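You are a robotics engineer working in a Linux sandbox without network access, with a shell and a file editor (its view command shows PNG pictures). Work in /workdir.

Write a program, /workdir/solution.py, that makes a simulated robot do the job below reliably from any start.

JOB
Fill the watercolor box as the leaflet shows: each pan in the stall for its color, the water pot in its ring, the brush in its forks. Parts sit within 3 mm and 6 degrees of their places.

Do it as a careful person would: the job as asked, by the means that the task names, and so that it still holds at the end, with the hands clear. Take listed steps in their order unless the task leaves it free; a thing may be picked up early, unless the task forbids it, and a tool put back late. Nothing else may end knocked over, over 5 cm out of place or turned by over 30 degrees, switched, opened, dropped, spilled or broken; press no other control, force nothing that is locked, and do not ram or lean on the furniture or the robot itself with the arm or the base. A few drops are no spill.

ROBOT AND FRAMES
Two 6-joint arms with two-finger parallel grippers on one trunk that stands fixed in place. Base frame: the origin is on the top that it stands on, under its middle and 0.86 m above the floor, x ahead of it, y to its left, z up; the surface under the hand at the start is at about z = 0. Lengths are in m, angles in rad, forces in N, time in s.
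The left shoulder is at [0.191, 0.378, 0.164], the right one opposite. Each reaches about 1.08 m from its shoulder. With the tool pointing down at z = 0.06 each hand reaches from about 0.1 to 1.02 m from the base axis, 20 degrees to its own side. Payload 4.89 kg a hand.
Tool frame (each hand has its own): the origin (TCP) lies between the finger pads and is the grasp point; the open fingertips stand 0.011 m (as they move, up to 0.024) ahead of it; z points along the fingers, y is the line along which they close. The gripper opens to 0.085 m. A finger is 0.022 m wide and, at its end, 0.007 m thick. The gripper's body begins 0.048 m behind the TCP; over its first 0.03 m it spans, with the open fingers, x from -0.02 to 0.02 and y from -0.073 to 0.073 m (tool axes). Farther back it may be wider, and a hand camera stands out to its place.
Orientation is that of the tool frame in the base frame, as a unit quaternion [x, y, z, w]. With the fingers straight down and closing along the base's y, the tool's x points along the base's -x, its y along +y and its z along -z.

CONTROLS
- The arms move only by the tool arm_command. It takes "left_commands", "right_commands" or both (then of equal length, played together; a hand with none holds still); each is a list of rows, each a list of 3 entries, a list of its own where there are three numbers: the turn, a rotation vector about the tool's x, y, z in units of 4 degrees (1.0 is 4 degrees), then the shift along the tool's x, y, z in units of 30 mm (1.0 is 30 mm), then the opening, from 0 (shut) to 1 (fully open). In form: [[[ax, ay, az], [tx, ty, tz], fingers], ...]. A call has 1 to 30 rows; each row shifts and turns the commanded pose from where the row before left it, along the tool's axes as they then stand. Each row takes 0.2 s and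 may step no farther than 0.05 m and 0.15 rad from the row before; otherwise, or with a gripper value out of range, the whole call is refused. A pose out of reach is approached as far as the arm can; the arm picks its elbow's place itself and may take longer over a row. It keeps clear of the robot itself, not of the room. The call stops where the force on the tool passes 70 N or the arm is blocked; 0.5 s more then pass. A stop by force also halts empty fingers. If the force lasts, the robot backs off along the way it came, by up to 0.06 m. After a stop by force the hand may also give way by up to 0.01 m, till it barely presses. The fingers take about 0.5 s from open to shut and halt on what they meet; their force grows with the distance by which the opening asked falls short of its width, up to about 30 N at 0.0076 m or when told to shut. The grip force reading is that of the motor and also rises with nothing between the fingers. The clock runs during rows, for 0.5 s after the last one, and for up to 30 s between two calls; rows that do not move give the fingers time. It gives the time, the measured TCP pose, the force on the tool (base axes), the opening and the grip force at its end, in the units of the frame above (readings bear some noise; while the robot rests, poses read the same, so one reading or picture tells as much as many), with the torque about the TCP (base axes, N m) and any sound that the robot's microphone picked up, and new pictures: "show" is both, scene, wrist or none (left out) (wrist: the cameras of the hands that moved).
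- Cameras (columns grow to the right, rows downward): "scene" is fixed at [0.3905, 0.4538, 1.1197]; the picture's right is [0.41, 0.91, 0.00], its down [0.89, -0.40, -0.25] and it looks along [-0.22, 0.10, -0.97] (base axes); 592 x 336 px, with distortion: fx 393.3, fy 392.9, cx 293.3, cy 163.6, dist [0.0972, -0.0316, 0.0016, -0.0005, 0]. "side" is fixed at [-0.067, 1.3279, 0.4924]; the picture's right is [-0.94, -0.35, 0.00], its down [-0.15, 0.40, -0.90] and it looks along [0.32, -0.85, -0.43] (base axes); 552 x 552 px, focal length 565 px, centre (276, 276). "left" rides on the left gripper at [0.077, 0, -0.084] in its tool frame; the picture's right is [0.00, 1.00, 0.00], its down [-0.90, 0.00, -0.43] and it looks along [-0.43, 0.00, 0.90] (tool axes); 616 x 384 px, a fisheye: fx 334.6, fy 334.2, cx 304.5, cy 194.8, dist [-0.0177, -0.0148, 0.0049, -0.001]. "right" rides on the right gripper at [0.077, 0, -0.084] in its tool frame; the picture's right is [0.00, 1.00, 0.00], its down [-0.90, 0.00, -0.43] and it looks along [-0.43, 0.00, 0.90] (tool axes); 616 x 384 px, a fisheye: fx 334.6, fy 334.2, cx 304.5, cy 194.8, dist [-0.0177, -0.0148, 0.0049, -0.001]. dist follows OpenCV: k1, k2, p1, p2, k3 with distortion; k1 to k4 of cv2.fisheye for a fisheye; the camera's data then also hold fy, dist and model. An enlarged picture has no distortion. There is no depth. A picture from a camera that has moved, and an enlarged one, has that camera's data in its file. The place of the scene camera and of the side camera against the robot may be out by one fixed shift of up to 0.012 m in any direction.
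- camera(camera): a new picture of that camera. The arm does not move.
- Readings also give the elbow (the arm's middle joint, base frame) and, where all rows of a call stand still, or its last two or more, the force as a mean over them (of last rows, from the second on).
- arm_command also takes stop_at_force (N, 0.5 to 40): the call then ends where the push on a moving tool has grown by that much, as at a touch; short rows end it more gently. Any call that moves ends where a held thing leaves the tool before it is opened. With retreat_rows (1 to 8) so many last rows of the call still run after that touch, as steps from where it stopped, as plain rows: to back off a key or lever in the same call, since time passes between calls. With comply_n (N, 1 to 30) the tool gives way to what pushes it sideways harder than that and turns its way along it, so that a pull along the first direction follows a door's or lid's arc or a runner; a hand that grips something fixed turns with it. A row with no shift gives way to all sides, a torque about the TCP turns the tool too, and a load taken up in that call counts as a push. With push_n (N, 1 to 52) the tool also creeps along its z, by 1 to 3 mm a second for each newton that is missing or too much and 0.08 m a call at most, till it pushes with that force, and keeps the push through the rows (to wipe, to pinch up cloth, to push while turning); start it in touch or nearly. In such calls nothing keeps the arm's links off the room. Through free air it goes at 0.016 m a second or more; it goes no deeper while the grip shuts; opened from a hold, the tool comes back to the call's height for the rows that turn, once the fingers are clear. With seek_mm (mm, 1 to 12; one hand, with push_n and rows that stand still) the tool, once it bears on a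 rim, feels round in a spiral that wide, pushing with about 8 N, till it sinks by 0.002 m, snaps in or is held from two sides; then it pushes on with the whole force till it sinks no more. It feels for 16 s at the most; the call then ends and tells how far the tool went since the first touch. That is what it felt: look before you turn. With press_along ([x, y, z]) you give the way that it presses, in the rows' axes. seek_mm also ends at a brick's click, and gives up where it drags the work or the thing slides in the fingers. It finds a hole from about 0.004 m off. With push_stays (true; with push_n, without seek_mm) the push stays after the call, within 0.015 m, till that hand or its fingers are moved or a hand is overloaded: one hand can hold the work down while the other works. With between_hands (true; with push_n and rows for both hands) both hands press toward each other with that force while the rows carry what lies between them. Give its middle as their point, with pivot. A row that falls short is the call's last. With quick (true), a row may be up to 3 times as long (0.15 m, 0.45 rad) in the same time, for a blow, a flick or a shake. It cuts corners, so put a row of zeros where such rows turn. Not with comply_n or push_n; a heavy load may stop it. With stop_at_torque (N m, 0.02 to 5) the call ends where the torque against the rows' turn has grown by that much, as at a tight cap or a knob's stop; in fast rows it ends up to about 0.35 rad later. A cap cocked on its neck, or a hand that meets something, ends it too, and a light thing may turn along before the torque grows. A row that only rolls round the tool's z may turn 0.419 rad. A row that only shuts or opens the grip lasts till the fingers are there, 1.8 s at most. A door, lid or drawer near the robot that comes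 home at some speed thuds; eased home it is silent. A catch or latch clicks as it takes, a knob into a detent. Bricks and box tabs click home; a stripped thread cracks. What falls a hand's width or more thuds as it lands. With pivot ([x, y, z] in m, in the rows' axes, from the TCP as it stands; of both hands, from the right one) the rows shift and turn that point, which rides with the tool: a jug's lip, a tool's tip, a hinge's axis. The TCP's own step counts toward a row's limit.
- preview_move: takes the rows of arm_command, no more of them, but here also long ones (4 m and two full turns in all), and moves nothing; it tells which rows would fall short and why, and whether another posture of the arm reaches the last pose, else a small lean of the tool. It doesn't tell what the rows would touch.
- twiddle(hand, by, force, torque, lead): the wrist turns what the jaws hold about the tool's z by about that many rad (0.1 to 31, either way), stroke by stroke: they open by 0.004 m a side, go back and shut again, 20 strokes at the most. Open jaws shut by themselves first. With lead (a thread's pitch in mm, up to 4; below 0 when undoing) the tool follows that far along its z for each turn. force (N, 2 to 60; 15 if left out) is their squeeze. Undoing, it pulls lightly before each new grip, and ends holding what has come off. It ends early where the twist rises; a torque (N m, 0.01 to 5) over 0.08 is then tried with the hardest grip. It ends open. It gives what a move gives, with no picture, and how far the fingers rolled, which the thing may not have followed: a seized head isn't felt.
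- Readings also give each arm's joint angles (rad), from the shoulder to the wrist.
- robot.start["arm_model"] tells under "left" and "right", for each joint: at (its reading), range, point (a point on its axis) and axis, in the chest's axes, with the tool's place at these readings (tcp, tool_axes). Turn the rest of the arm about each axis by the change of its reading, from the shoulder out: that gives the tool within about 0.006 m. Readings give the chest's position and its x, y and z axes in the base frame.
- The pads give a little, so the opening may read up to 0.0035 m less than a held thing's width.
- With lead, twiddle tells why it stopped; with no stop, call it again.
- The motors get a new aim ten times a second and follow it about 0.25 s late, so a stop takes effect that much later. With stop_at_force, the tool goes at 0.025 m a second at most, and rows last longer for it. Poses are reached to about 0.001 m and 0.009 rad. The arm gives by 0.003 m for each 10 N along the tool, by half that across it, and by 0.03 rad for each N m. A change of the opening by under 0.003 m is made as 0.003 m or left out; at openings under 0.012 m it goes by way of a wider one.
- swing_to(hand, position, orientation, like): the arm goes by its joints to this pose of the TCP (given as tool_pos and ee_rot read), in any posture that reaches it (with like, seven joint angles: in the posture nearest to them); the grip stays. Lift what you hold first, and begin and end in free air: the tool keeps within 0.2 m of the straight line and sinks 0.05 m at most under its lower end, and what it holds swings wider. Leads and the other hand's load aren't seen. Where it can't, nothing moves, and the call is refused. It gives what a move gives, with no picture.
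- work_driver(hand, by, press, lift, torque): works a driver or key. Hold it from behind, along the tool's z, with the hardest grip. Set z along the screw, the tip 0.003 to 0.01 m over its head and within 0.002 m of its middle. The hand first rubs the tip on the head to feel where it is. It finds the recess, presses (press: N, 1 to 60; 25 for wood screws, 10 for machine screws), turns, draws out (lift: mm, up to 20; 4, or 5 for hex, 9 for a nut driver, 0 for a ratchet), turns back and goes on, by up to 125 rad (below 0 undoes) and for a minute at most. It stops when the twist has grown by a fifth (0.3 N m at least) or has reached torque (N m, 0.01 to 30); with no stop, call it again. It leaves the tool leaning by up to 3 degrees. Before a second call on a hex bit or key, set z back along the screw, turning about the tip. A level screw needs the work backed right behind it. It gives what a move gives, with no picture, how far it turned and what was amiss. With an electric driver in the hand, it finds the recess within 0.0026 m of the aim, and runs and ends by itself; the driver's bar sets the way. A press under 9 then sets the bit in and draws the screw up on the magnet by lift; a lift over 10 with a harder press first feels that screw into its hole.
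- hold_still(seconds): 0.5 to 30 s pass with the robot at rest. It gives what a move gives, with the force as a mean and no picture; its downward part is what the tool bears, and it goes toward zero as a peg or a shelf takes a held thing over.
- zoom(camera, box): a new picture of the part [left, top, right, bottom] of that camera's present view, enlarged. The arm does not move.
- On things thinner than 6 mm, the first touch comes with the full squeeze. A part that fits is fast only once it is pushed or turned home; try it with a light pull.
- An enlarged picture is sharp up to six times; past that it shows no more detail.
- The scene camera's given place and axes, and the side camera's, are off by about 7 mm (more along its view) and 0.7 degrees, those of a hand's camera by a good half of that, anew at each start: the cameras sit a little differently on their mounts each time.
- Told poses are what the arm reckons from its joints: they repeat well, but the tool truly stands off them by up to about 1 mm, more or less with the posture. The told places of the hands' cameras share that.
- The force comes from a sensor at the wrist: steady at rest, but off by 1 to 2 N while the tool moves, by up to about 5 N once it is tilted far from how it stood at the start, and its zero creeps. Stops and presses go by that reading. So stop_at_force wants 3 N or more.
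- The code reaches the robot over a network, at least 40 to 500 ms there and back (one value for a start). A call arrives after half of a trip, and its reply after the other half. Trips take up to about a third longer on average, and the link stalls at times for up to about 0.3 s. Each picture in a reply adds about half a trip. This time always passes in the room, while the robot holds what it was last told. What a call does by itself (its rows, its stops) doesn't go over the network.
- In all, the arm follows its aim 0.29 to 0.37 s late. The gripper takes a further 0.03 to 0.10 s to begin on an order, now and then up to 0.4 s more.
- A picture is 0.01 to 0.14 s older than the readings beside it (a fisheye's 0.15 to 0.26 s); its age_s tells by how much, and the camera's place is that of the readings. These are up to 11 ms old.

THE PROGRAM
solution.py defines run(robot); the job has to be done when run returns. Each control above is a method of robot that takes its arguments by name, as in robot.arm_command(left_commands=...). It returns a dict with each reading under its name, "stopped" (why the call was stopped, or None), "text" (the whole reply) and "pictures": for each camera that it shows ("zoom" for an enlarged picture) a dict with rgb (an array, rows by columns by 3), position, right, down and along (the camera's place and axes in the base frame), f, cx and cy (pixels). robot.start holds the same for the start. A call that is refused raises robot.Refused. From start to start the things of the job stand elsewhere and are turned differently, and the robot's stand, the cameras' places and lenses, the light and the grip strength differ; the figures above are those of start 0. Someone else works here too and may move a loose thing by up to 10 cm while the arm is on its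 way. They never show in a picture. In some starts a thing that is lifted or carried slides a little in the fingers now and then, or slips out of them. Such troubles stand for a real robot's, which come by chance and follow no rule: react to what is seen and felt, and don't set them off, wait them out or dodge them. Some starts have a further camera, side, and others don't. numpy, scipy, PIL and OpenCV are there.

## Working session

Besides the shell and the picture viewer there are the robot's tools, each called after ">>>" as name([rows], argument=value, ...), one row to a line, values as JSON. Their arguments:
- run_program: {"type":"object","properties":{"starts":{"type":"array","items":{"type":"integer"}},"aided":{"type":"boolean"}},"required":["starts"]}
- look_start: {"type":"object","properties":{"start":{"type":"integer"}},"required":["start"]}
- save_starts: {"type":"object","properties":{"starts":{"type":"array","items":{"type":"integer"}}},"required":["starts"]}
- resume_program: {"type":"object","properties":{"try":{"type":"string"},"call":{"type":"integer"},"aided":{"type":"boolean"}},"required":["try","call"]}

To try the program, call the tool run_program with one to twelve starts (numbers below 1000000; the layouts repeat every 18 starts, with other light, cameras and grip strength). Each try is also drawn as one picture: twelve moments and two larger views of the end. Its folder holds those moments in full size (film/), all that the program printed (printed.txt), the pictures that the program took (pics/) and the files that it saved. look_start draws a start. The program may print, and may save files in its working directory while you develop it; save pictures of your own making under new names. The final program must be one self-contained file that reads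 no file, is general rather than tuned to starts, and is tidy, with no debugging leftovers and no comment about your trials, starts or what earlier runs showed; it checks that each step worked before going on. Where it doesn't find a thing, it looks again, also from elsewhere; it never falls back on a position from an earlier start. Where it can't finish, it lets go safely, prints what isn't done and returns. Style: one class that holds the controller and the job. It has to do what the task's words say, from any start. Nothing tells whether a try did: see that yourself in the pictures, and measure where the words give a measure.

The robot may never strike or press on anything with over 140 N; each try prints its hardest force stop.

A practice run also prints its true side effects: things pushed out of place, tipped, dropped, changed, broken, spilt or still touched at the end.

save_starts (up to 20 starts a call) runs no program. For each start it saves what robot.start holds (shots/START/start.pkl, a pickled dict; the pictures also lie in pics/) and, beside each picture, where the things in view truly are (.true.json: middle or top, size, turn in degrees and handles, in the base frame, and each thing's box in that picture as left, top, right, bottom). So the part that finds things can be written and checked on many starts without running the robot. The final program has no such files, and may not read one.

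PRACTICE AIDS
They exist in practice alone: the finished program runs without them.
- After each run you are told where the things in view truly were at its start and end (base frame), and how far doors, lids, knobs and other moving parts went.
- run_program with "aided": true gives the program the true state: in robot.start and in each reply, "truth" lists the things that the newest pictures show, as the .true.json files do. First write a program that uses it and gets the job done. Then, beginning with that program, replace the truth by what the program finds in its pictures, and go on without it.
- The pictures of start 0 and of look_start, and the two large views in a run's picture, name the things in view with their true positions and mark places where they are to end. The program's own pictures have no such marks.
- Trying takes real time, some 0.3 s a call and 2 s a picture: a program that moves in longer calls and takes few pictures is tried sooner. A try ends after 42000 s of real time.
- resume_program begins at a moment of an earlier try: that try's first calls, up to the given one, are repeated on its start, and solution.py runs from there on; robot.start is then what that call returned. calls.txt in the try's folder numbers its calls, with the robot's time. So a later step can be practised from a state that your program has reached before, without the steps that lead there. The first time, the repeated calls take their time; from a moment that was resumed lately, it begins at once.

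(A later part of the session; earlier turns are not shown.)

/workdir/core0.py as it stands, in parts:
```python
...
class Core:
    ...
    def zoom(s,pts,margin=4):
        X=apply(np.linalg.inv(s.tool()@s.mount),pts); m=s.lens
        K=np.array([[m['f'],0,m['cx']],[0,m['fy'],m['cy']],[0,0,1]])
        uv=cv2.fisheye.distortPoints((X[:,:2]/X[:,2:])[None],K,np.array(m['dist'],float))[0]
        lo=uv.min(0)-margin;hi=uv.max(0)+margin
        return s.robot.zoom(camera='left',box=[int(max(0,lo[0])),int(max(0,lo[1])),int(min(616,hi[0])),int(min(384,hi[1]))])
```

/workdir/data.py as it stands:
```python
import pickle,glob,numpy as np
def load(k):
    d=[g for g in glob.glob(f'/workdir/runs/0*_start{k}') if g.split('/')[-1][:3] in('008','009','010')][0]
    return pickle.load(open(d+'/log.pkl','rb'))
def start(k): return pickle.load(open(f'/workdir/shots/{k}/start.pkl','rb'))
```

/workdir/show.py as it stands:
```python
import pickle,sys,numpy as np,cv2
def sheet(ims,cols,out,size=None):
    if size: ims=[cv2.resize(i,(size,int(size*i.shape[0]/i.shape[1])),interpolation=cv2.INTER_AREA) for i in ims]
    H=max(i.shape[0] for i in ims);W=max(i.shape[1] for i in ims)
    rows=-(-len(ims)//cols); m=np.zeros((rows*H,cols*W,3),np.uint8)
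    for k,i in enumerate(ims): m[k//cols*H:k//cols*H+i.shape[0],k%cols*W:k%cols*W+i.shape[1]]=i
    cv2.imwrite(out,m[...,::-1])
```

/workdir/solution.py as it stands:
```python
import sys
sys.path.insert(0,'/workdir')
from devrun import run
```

View /workdir/runs/012_start0/film.png

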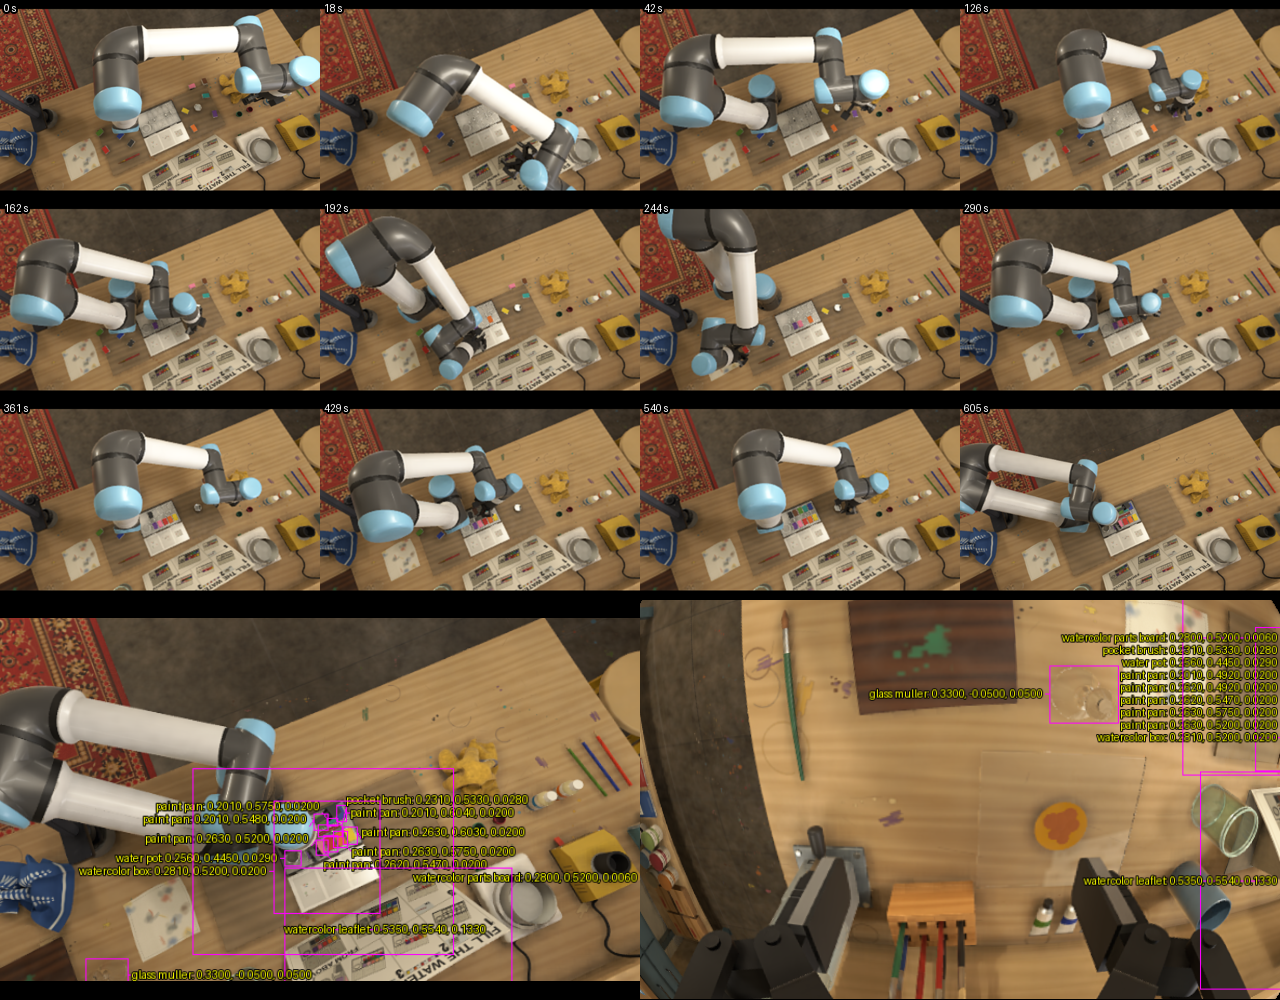

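```bash
cd /workdir && cp job.py job_v1.py
head -c 11000 runs/012_start0/printed.txt; grep -c . runs/012_start0/printed.txt
```

```text
[3 6s] spot [-40.  10.] 0.96 [236.49 520.3    4.23]
[17 34s] spot [ 80. -20.] 0.95 [236.13 520.53   4.3 ]
[17 34s] spot [ 80. -20.] 0.95 [235.39 519.89   3.35]
[17 34s] spot [ 80. -20.] 0.97 [229.06 522.82   4.1 ]
[17 34s] spot [ 80. -20.] 0.89 [224.58 522.67   6.88]
[17 34s] spot [ 80. -20.] 0.97 [224.22 517.66   7.02]
[17 34s] spot [ 80. -20.] 0.97 [226.92 513.39   7.16]
[17 34s] spot [ 80. -20.] 0.98 [228.37 526.23   6.9 ]
[17 34s] BOX [231.27 519.35  11.7 ] [-0.   0.   0.1] fix [-3.8 -0.7 -7.9  0.  -0.   0. ] [ 0.05 -0.12]
[21 45s]   detect purple pan [19, 21] 0.82 [329. 799.  17.] up 0.99
[21 45s]   detect orange pan [19, 21] 0.74 [353. 668.  17.] up 1.00
[21 45s]   detect pink pan [19, 21] 0.79 [145. 761.   9.] up 1.00
[21 45s]   detect yellow pan [19, 21] 0.67 [256. 666.  18.] up 0.98
[21 45s]   detect black pan [19, 21] 0.37 [380. 908.  27.] up -0.09
[21 45s]   detect teal pan [19, 21] 0.83 [225. 802.  17.] up 0.99
[21 45s]   detect brown pan [19, 21] 0.80 [149. 833.  14.] up 0.96
[21 45s]   detect green pan [19, 21] 0.37 [491. 861.  21.] up -0.04
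[21 45s]   detect water pot [19, 21] 0.64 [267. 729.  26.] up 1.00
[25 83s]   detect red pan [23, 25] 0.75 [270. 220.  18.] up 0.99
[25 83s]   detect black pan [23, 25] 0.96 [292. 346.  17.] up 1.00
[25 83s]   detect green pan [23, 25] 0.83 [177. 221.  16.] up 0.99
[25 83s]   detect blue pan [23, 25] 0.87 [234. 312.  17.] up 1.00
[25 83s]   detect water pot [23, 25] 0.38 [285. 343.  23.] up 0.87
[25 83s]   detect brush [23, 25] 0.78 [357. 308.  12.] up 1.00
[29 121s]   fit <genexpr> [27, 29] 0.90 [328.8 799.6  16. ] [-0.3  0.9 -1.   6.6 -0.2  0.7]
[29 121s]   fit <genexpr> [27, 29] 0.90 [328.8 799.6  16. ] [-0.3  0.9 -1.   6.6 -0.2  0.7]
[29 121s]   fit level [27, 29] 0.90 [328.7 799.6  15.8] [-0.   0.   0.2  0.  -0.   0.1]
[29 121s] PLAN purple pan direct 24 6.0 [0.06 0.32 0.34 0.  ] [167.  15.] [ 0. 15.]
[31 126s]   fit pick [31] 0.85 [328.1 799.5  15.9] [-0.7 -0.1  0.1  0.2  0.2 -0.1]
[33 131s]   move pick [-0.5 -1.   0.3 -0.1  0.1 -0.2] F [-0.4, 1.5, -0.7] open 0.036 
[34 132s]   grip 16.0 -> 24.0 29.2 [0.0, 0.6, 0.1]
[37 141s]   fit place [37] 0.81 [264.6 490.4  56.2] [ 1.  -0.7 -0.3  0.2  0.2 -0. ]
[38 141s]   box [38] 0.85 [ 0.2 -0.2  0.2 -0.  -0.1  0. ]
[39 144s]   move place [ 0.6 -0.5 -0.5  0.   0.2 -0.1] F [-0.1, -0.7, 0.4] open 0.024 
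[40 146s]   move place [-0.   0.5  0.5 -0.2 -0.4  0. ] F [0.8, -0.9, 0.7] open 0.024 
[41 148s]   grip 27.4 -> 26.8 0.1 [0.2, -0.8, 0.8]
[46 156s]   fit <genexpr> [44, 46] 0.95 [262.2 492.   20.3] [-0.5  0.3 -1.6  1.2  0.4 -0.1]
[46 156s]   fit <genexpr> [44, 46] 0.95 [262.2 492.   20.3] [-0.5  0.3 -1.6  1.3  0.4 -0.1]
[46 156s]   fit level [44, 46] 0.95 [262.1 491.9  20. ] [-0.  -0.   0.3  0.   0.   0. ]
[46 156s] SEATED purple pan [-0.2  0.5  0.3] up [-0.    0.04] yaw 0.1
[50 162s]   fit <genexpr> [48, 50] 0.88 [352.5 667.3  16.7] [-0.8 -0.3 -0.3 -3.4 -0.4  0.3]
[50 162s]   fit <genexpr> [48, 50] 0.88 [352.6 667.3  16.7] [-0.8 -0.3 -0.3 -3.4 -0.4  0.3]
[50 162s]   fit level [48, 50] 0.88 [352.8 667.5  16. ] [ 0.3  0.1  0.4  0.   0.  -0.2]
[50 162s] PLAN orange pan direct 24 6.0 [0.01 0.25 0.28 0.  ] [ 7. 10.] [ 0. 10.]
[52 166s]   fit pick [52] 0.80 [353.  667.5  16. ] [ 0.1  0.1  0.  -0.  -0.2  0.1]
[54 171s]   move pick [-0.2  0.5  0.1  0.3 -0.  -0.1] F [0.2, -0.8, 0.5] open 0.036 
[55 173s]   grip 16.0 -> 24.0 29.5 [0.1, -0.3, 0.5]
[58 178s]   fit place [58] 0.75 [262.6 574.7  56.1] [-0.1 -0.4  0.4  0.   0.9  0.1]
[59 178s]   box [59] 0.79 [ 0.5 -0.6  0.3 -0.1 -0.   0.1]
[60 181s]   move place [-0.7  0.   0.5 -0.1  0.4 -0. ] F [0.3, -0.4, 0.7] open 0.024 
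[61 183s]   move place [ 0.3  0.1  0.6  0.3 -0.3  0.4] F [0.6, 0.2, 0.8] open 0.024 
[62 185s]   grip 27.4 -> 26.8 0.1 [0.5, -0.2, 0.8]
[67 192s]   fit <genexpr> [65, 67] 0.85 [263.  574.9  20.1] [-0.1 -0.2 -1.9 -0.7 -0.9 -0.5]
[67 192s]   fit <genexpr> [65, 67] 0.86 [263.  574.9  20.1] [-0.  -0.2 -2.  -0.8 -1.  -0.6]
[67 192s]   fit level [65, 67] 0.84 [262.9 575.   19.9] [-0.2  0.1  0.2 -0.   0.   0.3]
[67 192s] SEATED orange pan [ 0.7 -0.4  0.2] up [-0.   -0.01] yaw 0.2
[71 199s]   fit <genexpr> [69, 71] 0.86 [144.6 760.8   8.4] [-0.6  0.1 -0.2  0.3  5.6  0.2]
[71 199s]   fit <genexpr> [69, 71] 0.88 [144.6 760.9   8.4] [-0.6  0.1 -0.2  0.8  5.6  0.2]
[71 199s]   fit level [69, 71] 0.85 [144.6 760.8   8. ] [ 0.  -0.1  0.4 -0.   0.   0. ]
[71 199s] PLAN pink pan direct 36 6.0 [0.15 0.2  0.41 0.  ] [-3. 20.] [90. 20.]
[73 202s]   fit pick [73] 1.00 [144.9 760.9   8.1] [ 0.4  0.1  0.1  0.   0.4 -0. ]
[75 207s]   move pick [-0.   0.4  0.6 -0.2 -0.1  0.2] F [0.5, -1.7, 0.6] open 0.048 
[76 210s]   grip 28.0 -> 36.0 29.7 [0.2, -0.7, 0.7]
[79 216s]   fit place [79] 0.56 [260.4 517.8  55.1] [-0.3 -1.2 -0.6  1.1  0.  -0.1]
[80 216s]   box [80] 0.88 [ 0.3 -0.   0.2 -0.   0.   0. ]
[81 219s]   move place [-0.2  0.4 -0.1  0.  -0.3  0.3] F [-1.9, -0.1, 1.6] open 0.036 
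[82 222s]   move place [ 0.1 -0.3  0.4  0.   0.1 -0.1] F [-2.0, 0.3, 1.8] open 0.036 
[83 223s]   grip 39.4 -> 40.0 0.0 [-2.3, 0.0, 1.8]
[88 230s]   fit <genexpr> [86, 88] 0.80 [263.3 519.2  20.5] [ 0.6  0.1 -1.2 -0.5  0.   0.2]
[88 230s]   fit <genexpr> [86, 88] 0.80 [263.3 519.2  20.5] [ 0.6  0.1 -1.2 -0.5  0.   0.2]
[88 230s]   fit level [86, 88] 0.81 [263.3 519.2  20.1] [ 0.  -0.   0.4 -0.   0.   0.1]
[88 230s] SEATED pink pan [ 1.  -0.2  0.4] up [0.   0.01] yaw -0.3
[92 238s]   fit <genexpr> [90, 92] 0.99 [269.7 219.7  15.7] [-0.6 -0.5 -2.1 -5.7 -0.4  0.7]
[92 238s]   fit <genexpr> [90, 92] 0.99 [269.7 219.7  15.7] [-0.6 -0.5 -2.1 -5.7 -0.4  0.7]
[92 238s]   fit level [90, 92] 0.99 [269.7 219.6  15.7] [ 0.  -0.1 -0.1  0.1  0.   0. ]
[92 238s] PLAN red pan direct 36 6.0 [0.06 0.31 0.25 0.  ] [-75.  15.] [90. 15.]
[94 244s]   fit pick [94] 1.00 [269.7 219.   15.8] [-0.  -0.5  0.1  0.6  0.  -0. ]
[96 249s]   move pick [ 0.5 -0.3 -0.   0.   0.1  0. ] F [1.9, -0.4, -0.1] open 0.048 
[97 252s]   grip 28.0 -> 36.0 29.4 [1.7, -0.3, 0.2]
[100 260s]   fit place [100] 0.75 [264.1 545.3  55.4] [ 0.7 -1.7 -0.  -0.1 -0.1  0.3]
[101 260s]   box [101] 0.95 [ 0.8  0.2  0.2 -0.   0.   0.1]
[102 263s]   move place [ 0.   0.1  0.3 -0.1 -0.3  0.3] F [-1.5, 0.0, 1.3] open 0.036 
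[103 266s]   move place [ 0.1 -0.3 -0.3 -0.   0.2 -0.2] F [-1.3, -0.2, 0.5] open 0.036 
[104 267s]   grip 39.4 -> 40.0 0.0 [-1.6, 0.4, 0.9]
[109 274s]   fit <genexpr> [107, 109] 0.90 [263.  547.1  20.1] [-0.1 -0.3 -1.   0.5  0.3 -0.1]
[109 274s]   fit <genexpr> [107, 109] 0.90 [263.  547.1  20.1] [-0.1 -0.3 -1.   0.5  0.3 -0.1]
[109 274s]   fit level [107, 109] 0.90 [263.  547.   19.9] [ 0.1 -0.1  0.2  0.   0.   0.1]
[109 274s] SEATED red pan [ 0.8 -0.4  0.2] up [ 0.01 -0.01] yaw 0.0
[113 280s]   fit <genexpr> [111, 113] 1.00 [253.8 666.6  15.4] [-1.8  0.4 -3.   1.7 12.4 -0.6]
[113 280s]   fit <genexpr> [111, 113] 1.00 [253.8 666.6  15.5] [-1.8  0.4 -2.9  1.8 12.2 -0.6]
[113 280s]   fit level [111, 113] 1.00 [253.8 666.5  15.5] [ 0.  -0.  -0.1  0.1  0.  -0. ]
[113 280s] PLAN yellow pan direct 36 6.0 [0.2  0.47 0.24 0.  ] [-50.   5.] [90.  5.]
[115 288s]   fit pick [115] 1.00 [253.8 666.1  15.8] [-0.1 -0.4  0.2  0.7  0.4  0. ]
[117 293s]   move pick [ 0.4  0.1  0.2  0.  -0.   0. ] F [0.7, 0.3, -0.2] open 0.048 
[118 294s]   grip 28.0 -> 36.0 29.7 [0.7, 0.4, 0.1]
[121 302s]   fit place [121] 0.73 [263.2 602.1  56.9] [ 0.5 -1.1  0.2  0.4  0.1  0.1]
[122 302s]   box [122] 0.80 [ 0.9 -0.4  0.3  0.   0.  -0. ]
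[123 305s]   move place [-0.6  0.1  0.2 -0.   0.3  0. ] F [-0.5, -0.1, 0.6] open 0.036 
[124 308s]   move place [ 0.4 -0.2 -0.2  0.  -0.3 -0. ] F [-0.2, -0.1, 0.4] open 0.036 
[125 310s]   grip 39.4 -> 40.0 0.1 [0.0, 0.2, 1.1]
[130 317s]   fit <genexpr> [128, 130] 0.75 [263.7 602.6  20.3] [ 0.1 -0.3 -1.  -1.7  0.5 -0. ]
[130 317s]   fit <genexpr> [128, 130] 0.76 [263.7 602.6  20.3] [ 0.1 -0.3 -1.  -1.7  0.5 -0. ]
[130 317s]   fit level [128, 130] 0.76 [263.8 602.7  20. ] [ 0.   0.1  0.3 -0.   0.   0.1]
[130 317s] SEATED yellow pan [ 1.6 -0.7  0.3] up [0.   0.03] yaw -0.1
[134 324s]   fit <genexpr> [132, 134] 1.00 [291.6 345.6  15.4] [ 0.1  0.  -1.6 -0.8  0.1 -0.1]
[134 324s]   fit <genexpr> [132, 134] 1.00 [291.6 345.6  15.4] [ 0.1  0.  -1.6 -0.8  0.1 -0.1]
[134 324s]   fit level [132, 134] 1.00 [291.6 345.5  15.5] [-0.  -0.  -0.2 -0.   0.   0.1]
[134 324s] PLAN black pan direct 24 6.0 [0.06 0.32 0.81 0.  ] [-59.  25.] [ 0. 25.]
[136 330s]   fit pick [136] 1.00 [291.6 345.3  15.6] [ 0.  -0.3  0.1  0.3  0.1  0.1]
[138 335s]   move pick [ 0.   0.5 -0.5  0.  -0.1  0.3] F [2.2, -0.9, -0.5] open 0.036 
[139 336s]   grip 16.0 -> 24.0 28.8 [2.3, -0.7, -0.5]
[142 342s]   fit place [142] 0.68 [201.3 490.5  56.3] [ 0.3 -0.5  0.5  0.1 -1.1  0.1]
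[143 342s]   box [143] 0.78 [ 1.4 -0.5 -0.1 -0.  -0.  -0.1]
[144 345s]   move place [-0.6  0.4  0.1  0.1 -0.4 -0.1] F [0.2, -1.5, 1.0] open 0.024 
[145 347s]   move place [ 0.5  0.1  0.1  0.2  0.2 -0.1] F [-0.3, -1.4, 1.1] open 0.024 
[146 349s]   grip 27.4 -> 26.8 0.0 [0.0, -1.5, 1.0]
[151 357s]   fit <genexpr> [149, 151] 0.82 [201.1 491.2  20.1] [-1.   0.2 -1.2  1.8  0.3 -0.1]
[151 357s]   fit <genexpr> [149, 151] 0.82 [201.1 491.2  20.1] [-1.   0.2 -1.2  1.7  0.3 -0. ]
[151 357s]   fit level [149, 151] 0.75 [201.2 491.1  19.9] [ 0.  -0.1  0.2  0.  -0.   0.1]
[151 357s] SEATED black pan [ 0.9 -0.2  0.2] up [-0.   -0.04] yaw 0.1
[155 364s]   fit <genexpr> [153, 155] 0.91 [223.8 802.3  16. ] [-1.1  0.2 -1.5  0.8  7.4  0.5]
[155 364s]   fit <genexpr> [153, 155] 0.91 [223.8 802.3  16. ] [-1.1  0.2 -1.5  0.8  7.4  0.5]
[155 364s]   fit level [153, 155] 0.91 [223.6 802.3  15.8] [-0.2 -0.   0.2 -0.  -0.  -0.1]
[155 364s] PLAN teal pan direct 24 6.0 [0.06 0.25 0.27 0.  ] [74. 15.] [ 0. 15.]
[157 369s]   fit pick [157] 0.99 [223.8 802.7  15.8] [ 0.1  0.4  0.1 -0.3  0.1  0. ]
[159 374s]   move pick [-0.3  0.3  0.3 -0.3  0.   0.2] F [-1.4, 0.1, 1.1] open 0.036 
[160 375s]   grip 16.0 -> 24.0 29.6 [-1.3, 0.1, 1.1]
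[163 381s]   fit place [163] 0.81 [202.  574.7  56.3] [ 0.8 -0.5  0.2  0.1 -0.1 -0.1]
[164 381s]   box [164] 0.68 [ 1.4 -0.6  0.1 -0.   0.  -0.1]
[165 384s]   move place [-0.3  0.   0.3 -0.1  0.2 -0.1] F [1.2, -0.3, 0.3] open 0.024 
[166 387s]   move place [-0.2 -0.4 -0.   0.3 -0.4 -0.2] F [0.3, -0.4, 0.3] open 0.024 
[167 388s]   grip 27.4 -> 26.8 0.0 [0.4, -0.1, 0.1]
[172 395s]   fit <genexpr> [170, 172] 0.86 [202.1 574.5  20.8] [ 0.4  0.  -0.4 -0.9 -0.7 -0.1]
[172 395s]   fit <genexpr> [170, 172] 0.86 [202.1 574.5  20.8] [ 0.4  0.  -0.4 -0.9 -0.7 -0.1]
[172 395s]   fit level [170, 172] 0.86 [201.9 574.6  20. ] [-0.2  0.1  0.4  0.  -0.   0.1]
[172 395s] SEATED teal pan [ 1.7 -0.7  0.4] up [0.02 0.01] yaw -0.1
[176 402s]   fit <genexpr> [174, 176] 0.99 [148.2 833.6  12.6] [-0.3  0.8 -1.1  1.8 -1.1 -0.3]
[176 402s]   fit <genexpr> [174, 176] 0.99 [148.2 833.6  12.6] [-0.3  0.8 -1.1  1.8 -1.1 -0.3]
[176 402s] PLAN brown pan direct 36 6.0 [1.35 2.52 1.85 0.  ] [-100.   37.] [90. 35.]
[179 414s]   fit pick [179] 1.00 [148.  833.2  12.6] [-0.2 -0.4  0.   0.2 -0.1 -0.2]
[181 418s]   move pick [ 0.6  0.4217
```

```bash
cd /workdir && tail -c +11000 runs/012_start0/printed.txt | grep -v genexpr | head -c 4200; grep -o '"name": "watercolor [a-z ]*", "centre": [^]]*]' -rh shots/0/pics/*.json | sort -u; ls runs/012_start0/pics | tail -4; python - <<'EOF'
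import cv2,glob
from show import sheet
f=sorted(glob.glob('runs/012_start0/pics/*zoom.png'))
print(len(f))
sheet([cv2.imread(x)[...,::-1] for x in [f[i] for i in (1,8,9,14,15,16,-9,-8,-4,-3,-2,-1)]],4,'viz/a.png',400)
EOF
```

```text
4  0.3 -0.  -0.2  0.3] F [4.1, 0.7, -2.1] open 0.048 
[182 421s]   grip 28.0 -> 36.0 28.7 [3.9, 0.6, -2.4]
[185 429s]   fit place [185] 0.87 [201.3 519.7  57.8] [ 0.7 -0.4  0.1  0.4  0.1  0.1]
[186 429s]   box [186] 0.93 [ 1.  -0.   0.3 -0.  -0.  -0. ]
[187 433s]   move place [ 0.7 -0.5  0.   0.2  0.1  0.4] F [-2.7, -0.7, 1.7] open 0.036 
[188 435s]   move place [-0.3  0.3  0.3 -0.4 -0.2 -0.2] F [-2.8, 0.7, 1.8] open 0.036 
[189 437s]   grip 39.4 -> 40.0 0.2 [-2.7, -0.1, 1.8]
[194 446s]   detect brown pan [192, 194] 0.77 [200. 519.  19.] up 1.00
[194 446s]   fit level [192, 194] 0.71 [200.5 518.9  19.4] [ 0.3 -0.  -0.3  0.   0.  -0. ]
[194 446s] SEATED brown pan [ 0.3 -0.4 -0.3] up [ 0.02 -0.01] yaw 0.1
[198 453s]   fit level [196, 198] 0.91 [177.4 221.5  15.9] [-0.1 -0.1  0.1  0.  -0.   0.1]
[198 453s] PLAN green pan direct 36 6.0 [0.34 0.4  0.8  0.  ] [19. 35.] [90. 35.]
[200 459s]   fit pick [200] 1.00 [177.9 221.4  15.9] [ 0.5 -0.1  0.   0.1  0.1 -0.1]
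[202 464s]   move pick [-0.2  0.1  0.7  0.  -0.  -0. ] F [-1.2, -1.4, 1.6] open 0.048 
[203 466s]   grip 28.0 -> 36.0 29.2 [-0.5, -0.8, 1.6]
[206 472s]   fit place [206] 0.96 [201.8 546.   55.5] [ 0.7 -0.9 -0.7  0.2  0.   0.8]
[207 472s]   box [207] 0.92 [ 1.2 -0.1  0.4 -0.  -0.  -0. ]
[208 475s]   move place [ 0.  -0.  -0.  -0.1 -0.2  0.3] F [-2.9, 0.7, 1.1] open 0.036 
[209 477s]   move place [ 0.1  0.3  0.2  0.2  0.3 -0.2] F [-2.4, 0.4, 1.7] open 0.036 
[210 479s]   grip 39.4 -> 40.0 0.2 [-2.5, 0.4, 2.0]
[215 486s]   fit level [213, 215] 0.88 [201.5 547.5  19.9] [-0.  -0.1  0.2 -0.   0.   0. ]
[215 486s] SEATED green pan [1.3 0.2 0.2] up [0.   0.01] yaw 0.3
[219 493s]   fit level [217, 219] 0.95 [233.7 311.3  15.8] [-0.1 -0.   0.   0.  -0.1 -0. ]
[219 493s] PLAN blue pan direct 36 6.0 [0.99 0.49 0.62 0.  ] [23. 45.] [90. 45.]
[221 496s]   fit pick [221] 1.00 [233.7 311.5  15.7] [ 0.   0.2 -0.1 -1.   2.1  0.1]
[223 501s]   move pick [-0.   0.2 -0.6 -0.1 -0.  -0.2] F [-1.0, -2.4, 2.2] open 0.048 
[224 503s]   grip 28.0 -> 36.0 29.1 [-1.1, -2.3, 2.1]
[227 509s]   fit place [227] 0.76 [201.6 601.8  58.8] [ 0.8 -1.3  0.5  0.1  0.1  0.1]
[228 509s]   box [228] 0.92 [ 1.3 -0.2  0.4  0.  -0.  -0.1]
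[229 512s]   move place [-0.1  0.2 -0.1 -0.  -0.2  0.1] F [-3.5, -0.4, 1.7] open 0.036 
[230 514s]   move place [-0.1  0.1 -0.4 -0.  -0.2  0.1] F [-3.6, -0.2, 1.9] open 0.036 
[231 516s]   grip 39.4 -> 40.0 0.0 [-3.5, -0.4, 2.4]
[236 523s]   fit level [234, 236] 0.82 [201.3 603.   19.7] [-0.  0.  0. -0. -0. -0.]
[236 523s] SEATED blue pan [ 1.2 -0.3  0. ] up [-0.01  0.02] yaw 0.0
[240 529s]   fit level [238, 240] 0.87 [266.7 729.8  25.1] [-0.1  0.4  0.5 -0.1  0.  -0.4]
[240 529s] PLAN water pot direct 38 6.0 [0.   0.17 0.25 0.  ] [84. 20.] [30. 20.]
[242 540s]   fit pick [242] 0.62 [266.6 729.5  27. ] [-0.1 -0.3  1.9  1.5  0.4  4.4]
[244 546s]   move pick [ 0.   0.1  0.6 -0.  -0.2  0.2] F [-1.4, 0.4, 1.6] open 0.0499 
[245 548s]   grip 30.0 -> 37.2 23.5 [-1.6, 0.5, 1.5]
[248 553s]   fit place [248] 0.92 [258.2 444.5  61.4] [ 1.4  0.  -2.4 -1.2  1.   0. ]
[249 553s]   box [249] 0.99 [ 0.9 -0.1  0.1 -0.  -0.   0. ]
[250 556s]   move place [ 0.1 -0.3  0.1  0.2  0.4 -0. ] F [-0.3, -0.4, 0.9] open 0.0372 
[251 558s]   move place [ 0.3 -0.1  0.2  0.  -0.1  0. ] F [-0.8, -0.2, 0.9] open 0.0372 
[252 560s]   grip 41.4 -> 41.3 0.0 [-0.4, -0.1, 0.6]
[257 567s]   fit level [255, 257] 0.77 [257.1 443.9  29.9] [ 0.2 -0.2  1.2 -0.7 -1.3  0.9]
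[257 567s] SEATED water pot [ 1.7 -0.5  1.2] up [1.46 0.27] yaw -35.8
[261 575s]   fit level [259, 261] 0.87 [356.4 308.   12.3] [ 0.  -0.1  0.1  0.   0.  -0.1]
[261 575s] PLAN brush direct 9 6.0 [0.41 0.55 2.94 0.  ] [-90.  -5.] [-90.  -5.]
[263 579s]   fit pick [263] 0.75 [356.4 307.8  12.3] [-0.  -0.2 -0.   0.7  0.  -0. ]
[265 584s]   move pick [ 0.3 -0.6 -0.5  0.1  0.3 -0.2] F [0.4, 0.4, 0.1] open 0.0211 
[266 586s]   grip 1.0 -> 9.2 29.9 [0.2, -0.4, 0.2]
[269 591s]   fit place [269] 0.75 [232.6 531.6  65.4] [ 0.4 -1.  -0.9 -0.3  0.  -0.1]
[270 591s]   box [270] 0.89 [ 0.9 -0.4  0.2  0.  -0.  -0.1]
[271 594s]   move place [ 0.3 -0.4  0.6 -0.  -0.2  0.2] F [0.2, 0.2, 0.5] open 0.0089 
[272 597s]   move place [-0.3  0.3  0.4 -0.1 -0.1  0.2] F [-0.3, 0.0, 313_zoom.json
313_zoom.png
315_zoom.json
315_zoom.png
96
```

View /workdir/viz/a.png

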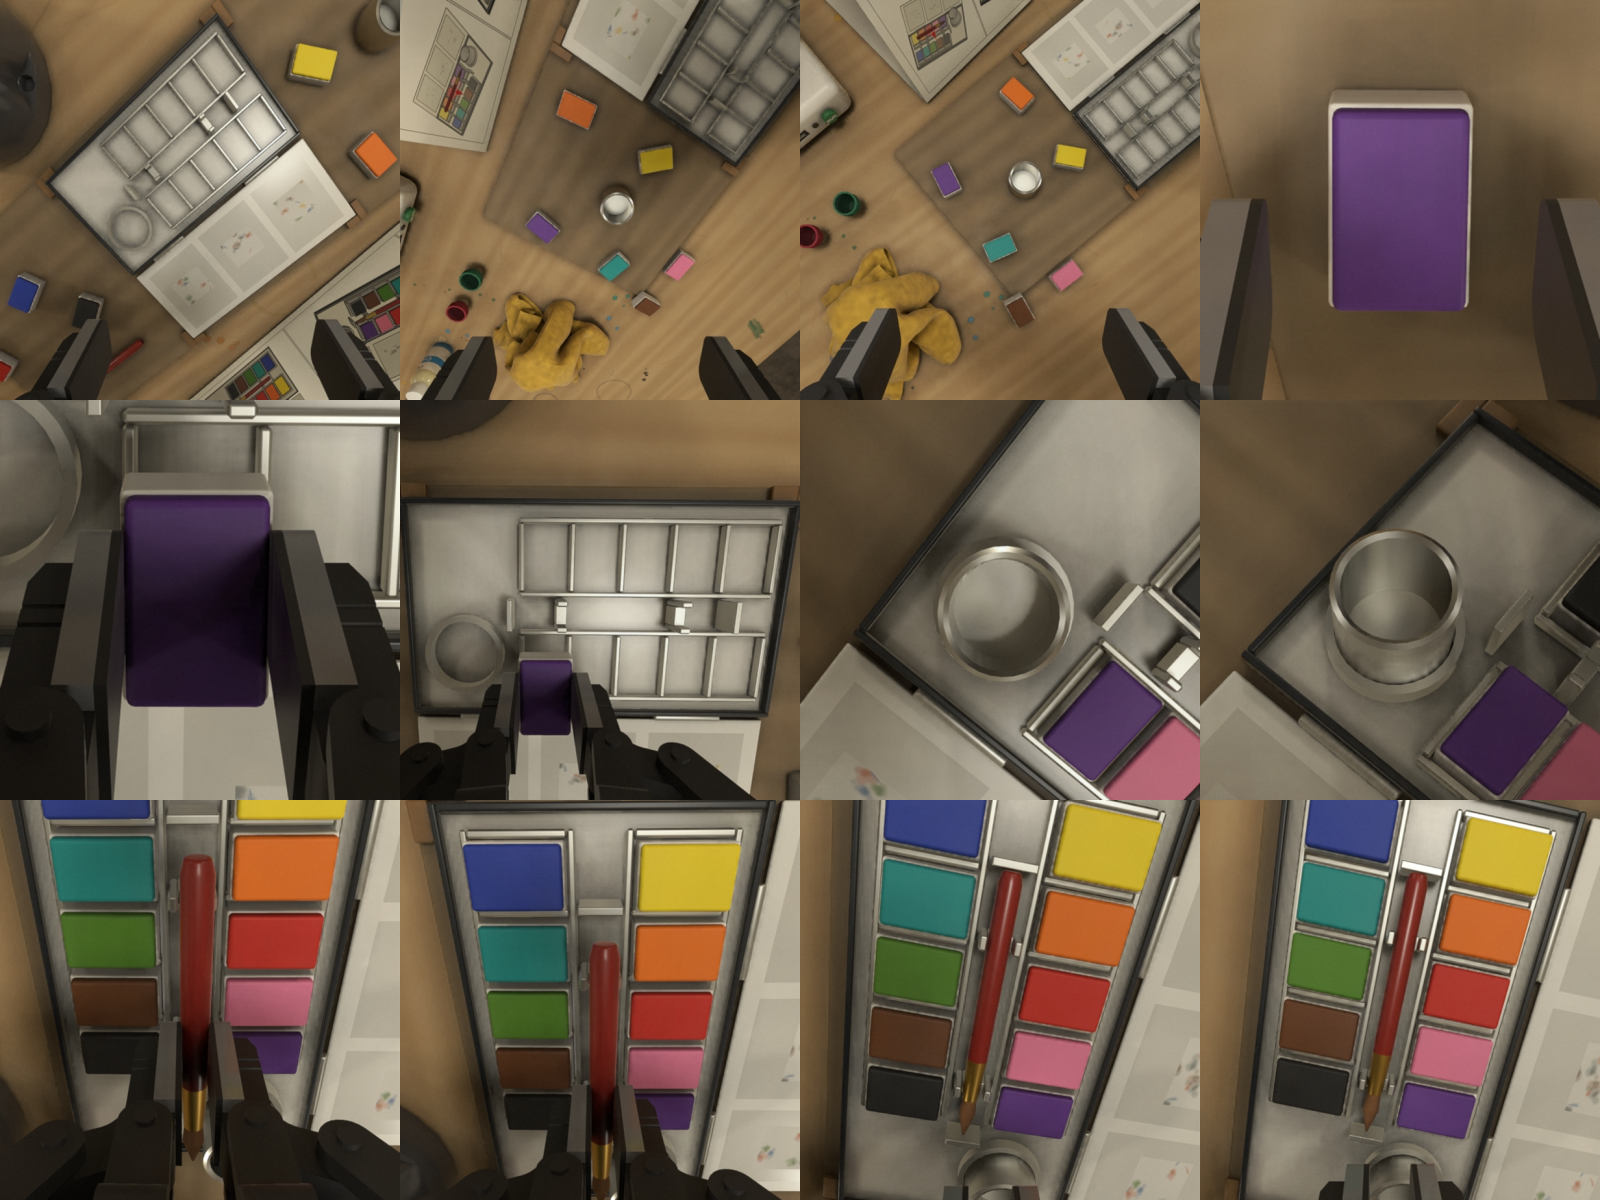

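```bash
cd /workdir && tail -4 runs/012_start0/calls.txt; cut -d' ' -f4 runs/012_start0/calls.txt | sort | uniq -c; sed -n 1,24p runs/012_start0/calls.txt | tr '\n' ';'; ls runs/012_start0/pics | head -20 | tr '\n' ' '; python -c "
from data import *
for k in range(18):
    print(k,[ (t['centre'],t['yaw']) for t in load(k)[1] if t['name'] in('watercolor leaflet','watercolor box')])"
```

```text
275 602.3 s arm_command
276 602.5 s zoom
277 604.1 s arm_command
278 604.3 s zoom
    182 arm_command
     96 zoom
1 2.9 s arm_command;2 6.4 s arm_command;3 6.6 s zoom;4 9.3 s arm_command;5 9.5 s zoom;6 12.9 s arm_command;7 13.1 s zoom;8 18.1 s arm_command;9 18.4 s zoom;10 23.2 s arm_command;11 23.4 s zoom;12 26.1 s arm_command;13 26.3 s zoom;14 28.9 s arm_command;15 29.1 s zoom;16 34.1 s arm_command;17 34.3 s zoom;18 42.2 s arm_command;19 42.5 s zoom;20 45.0 s arm_command;21 45.2 s zoom;22 79.8 s arm_command;23 80.0 s zoom;24 82.6 s arm_command;000_left.json 000_left.png 000_right.json 000_right.png 000_scene.json 000_scene.png 000_side.json 000_side.png 004_zoom.json 004_zoom.png 006_zoom.json 006_zoom.png 009_zoom.json 009_zoom.png 012_zoom.json 012_zoom.png 015_zoom.json 015_zoom.png 017_zoom.json 017_zoom.png 0 [([0.535, 0.554, 0.133], -85.0), ([0.28, 0.52, 0.02], -90.0)]
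1 [([0.28, 0.52, 0.02], -90.0), ([0.558, 0.507, 0.133], -95.0)]
2 [([0.552, 0.565, 0.133], -94.0), ([0.28, 0.52, 0.02], -90.0)]
3 [([0.28, 0.52, 0.02], -90.0), ([0.561, 0.511, 0.133], -89.0)]
4 [([0.549, 0.552, 0.133], -97.0), ([0.28, 0.52, 0.02], -90.0)]
5 [([0.28, 0.52, 0.02], -90.0), ([0.566, 0.512, 0.133], -88.0)]
6 [([0.549, 0.567, 0.133], -85.0), ([0.28, 0.52, 0.02], -90.0)]
7 [([0.28, 0.52, 0.02], -90.0), ([0.585, 0.518, 0.133], -103.0)]
8 [([0.28, 0.52, 0.02], -90.0), ([0.572, 0.537, 0.133], -103.0)]
9 [([0.28, 0.52, 0.02], -90.0), ([0.574, 0.58, 0.133], -98.0)]
10 [([0.28, 0.52, 0.02], -90.0), ([0.562, 0.57, 0.133], -86.0)]
11 [([0.28, 0.52, 0.02], -90.0), ([0.588, 0.512, 0.133], -93.0)]
12 [([0.555, 0.584, 0.133], -87.0), ([0.28, 0.52, 0.02], -90.0)]
13 [([0.28, 0.52, 0.02], -90.0), ([0.58, 0.515, 0.133], -85.0)]
14 [([0.552, 0.548, 0.133], -86.0), ([0.28, 0.52, 0.02], -90.0)]
15 [([0.571, 0.563, 0.133], -89.0), ([0.28, 0.52, 0.02], -90.0)]
16 [([0.28, 0.52, 0.02], -90.0), ([0.569, 0.523, 0.133], -84.0)]
17 [([0.28, 0.52, 0.02], -90.0), ([0.574, 0.594, 0.133], -90.0)]
```

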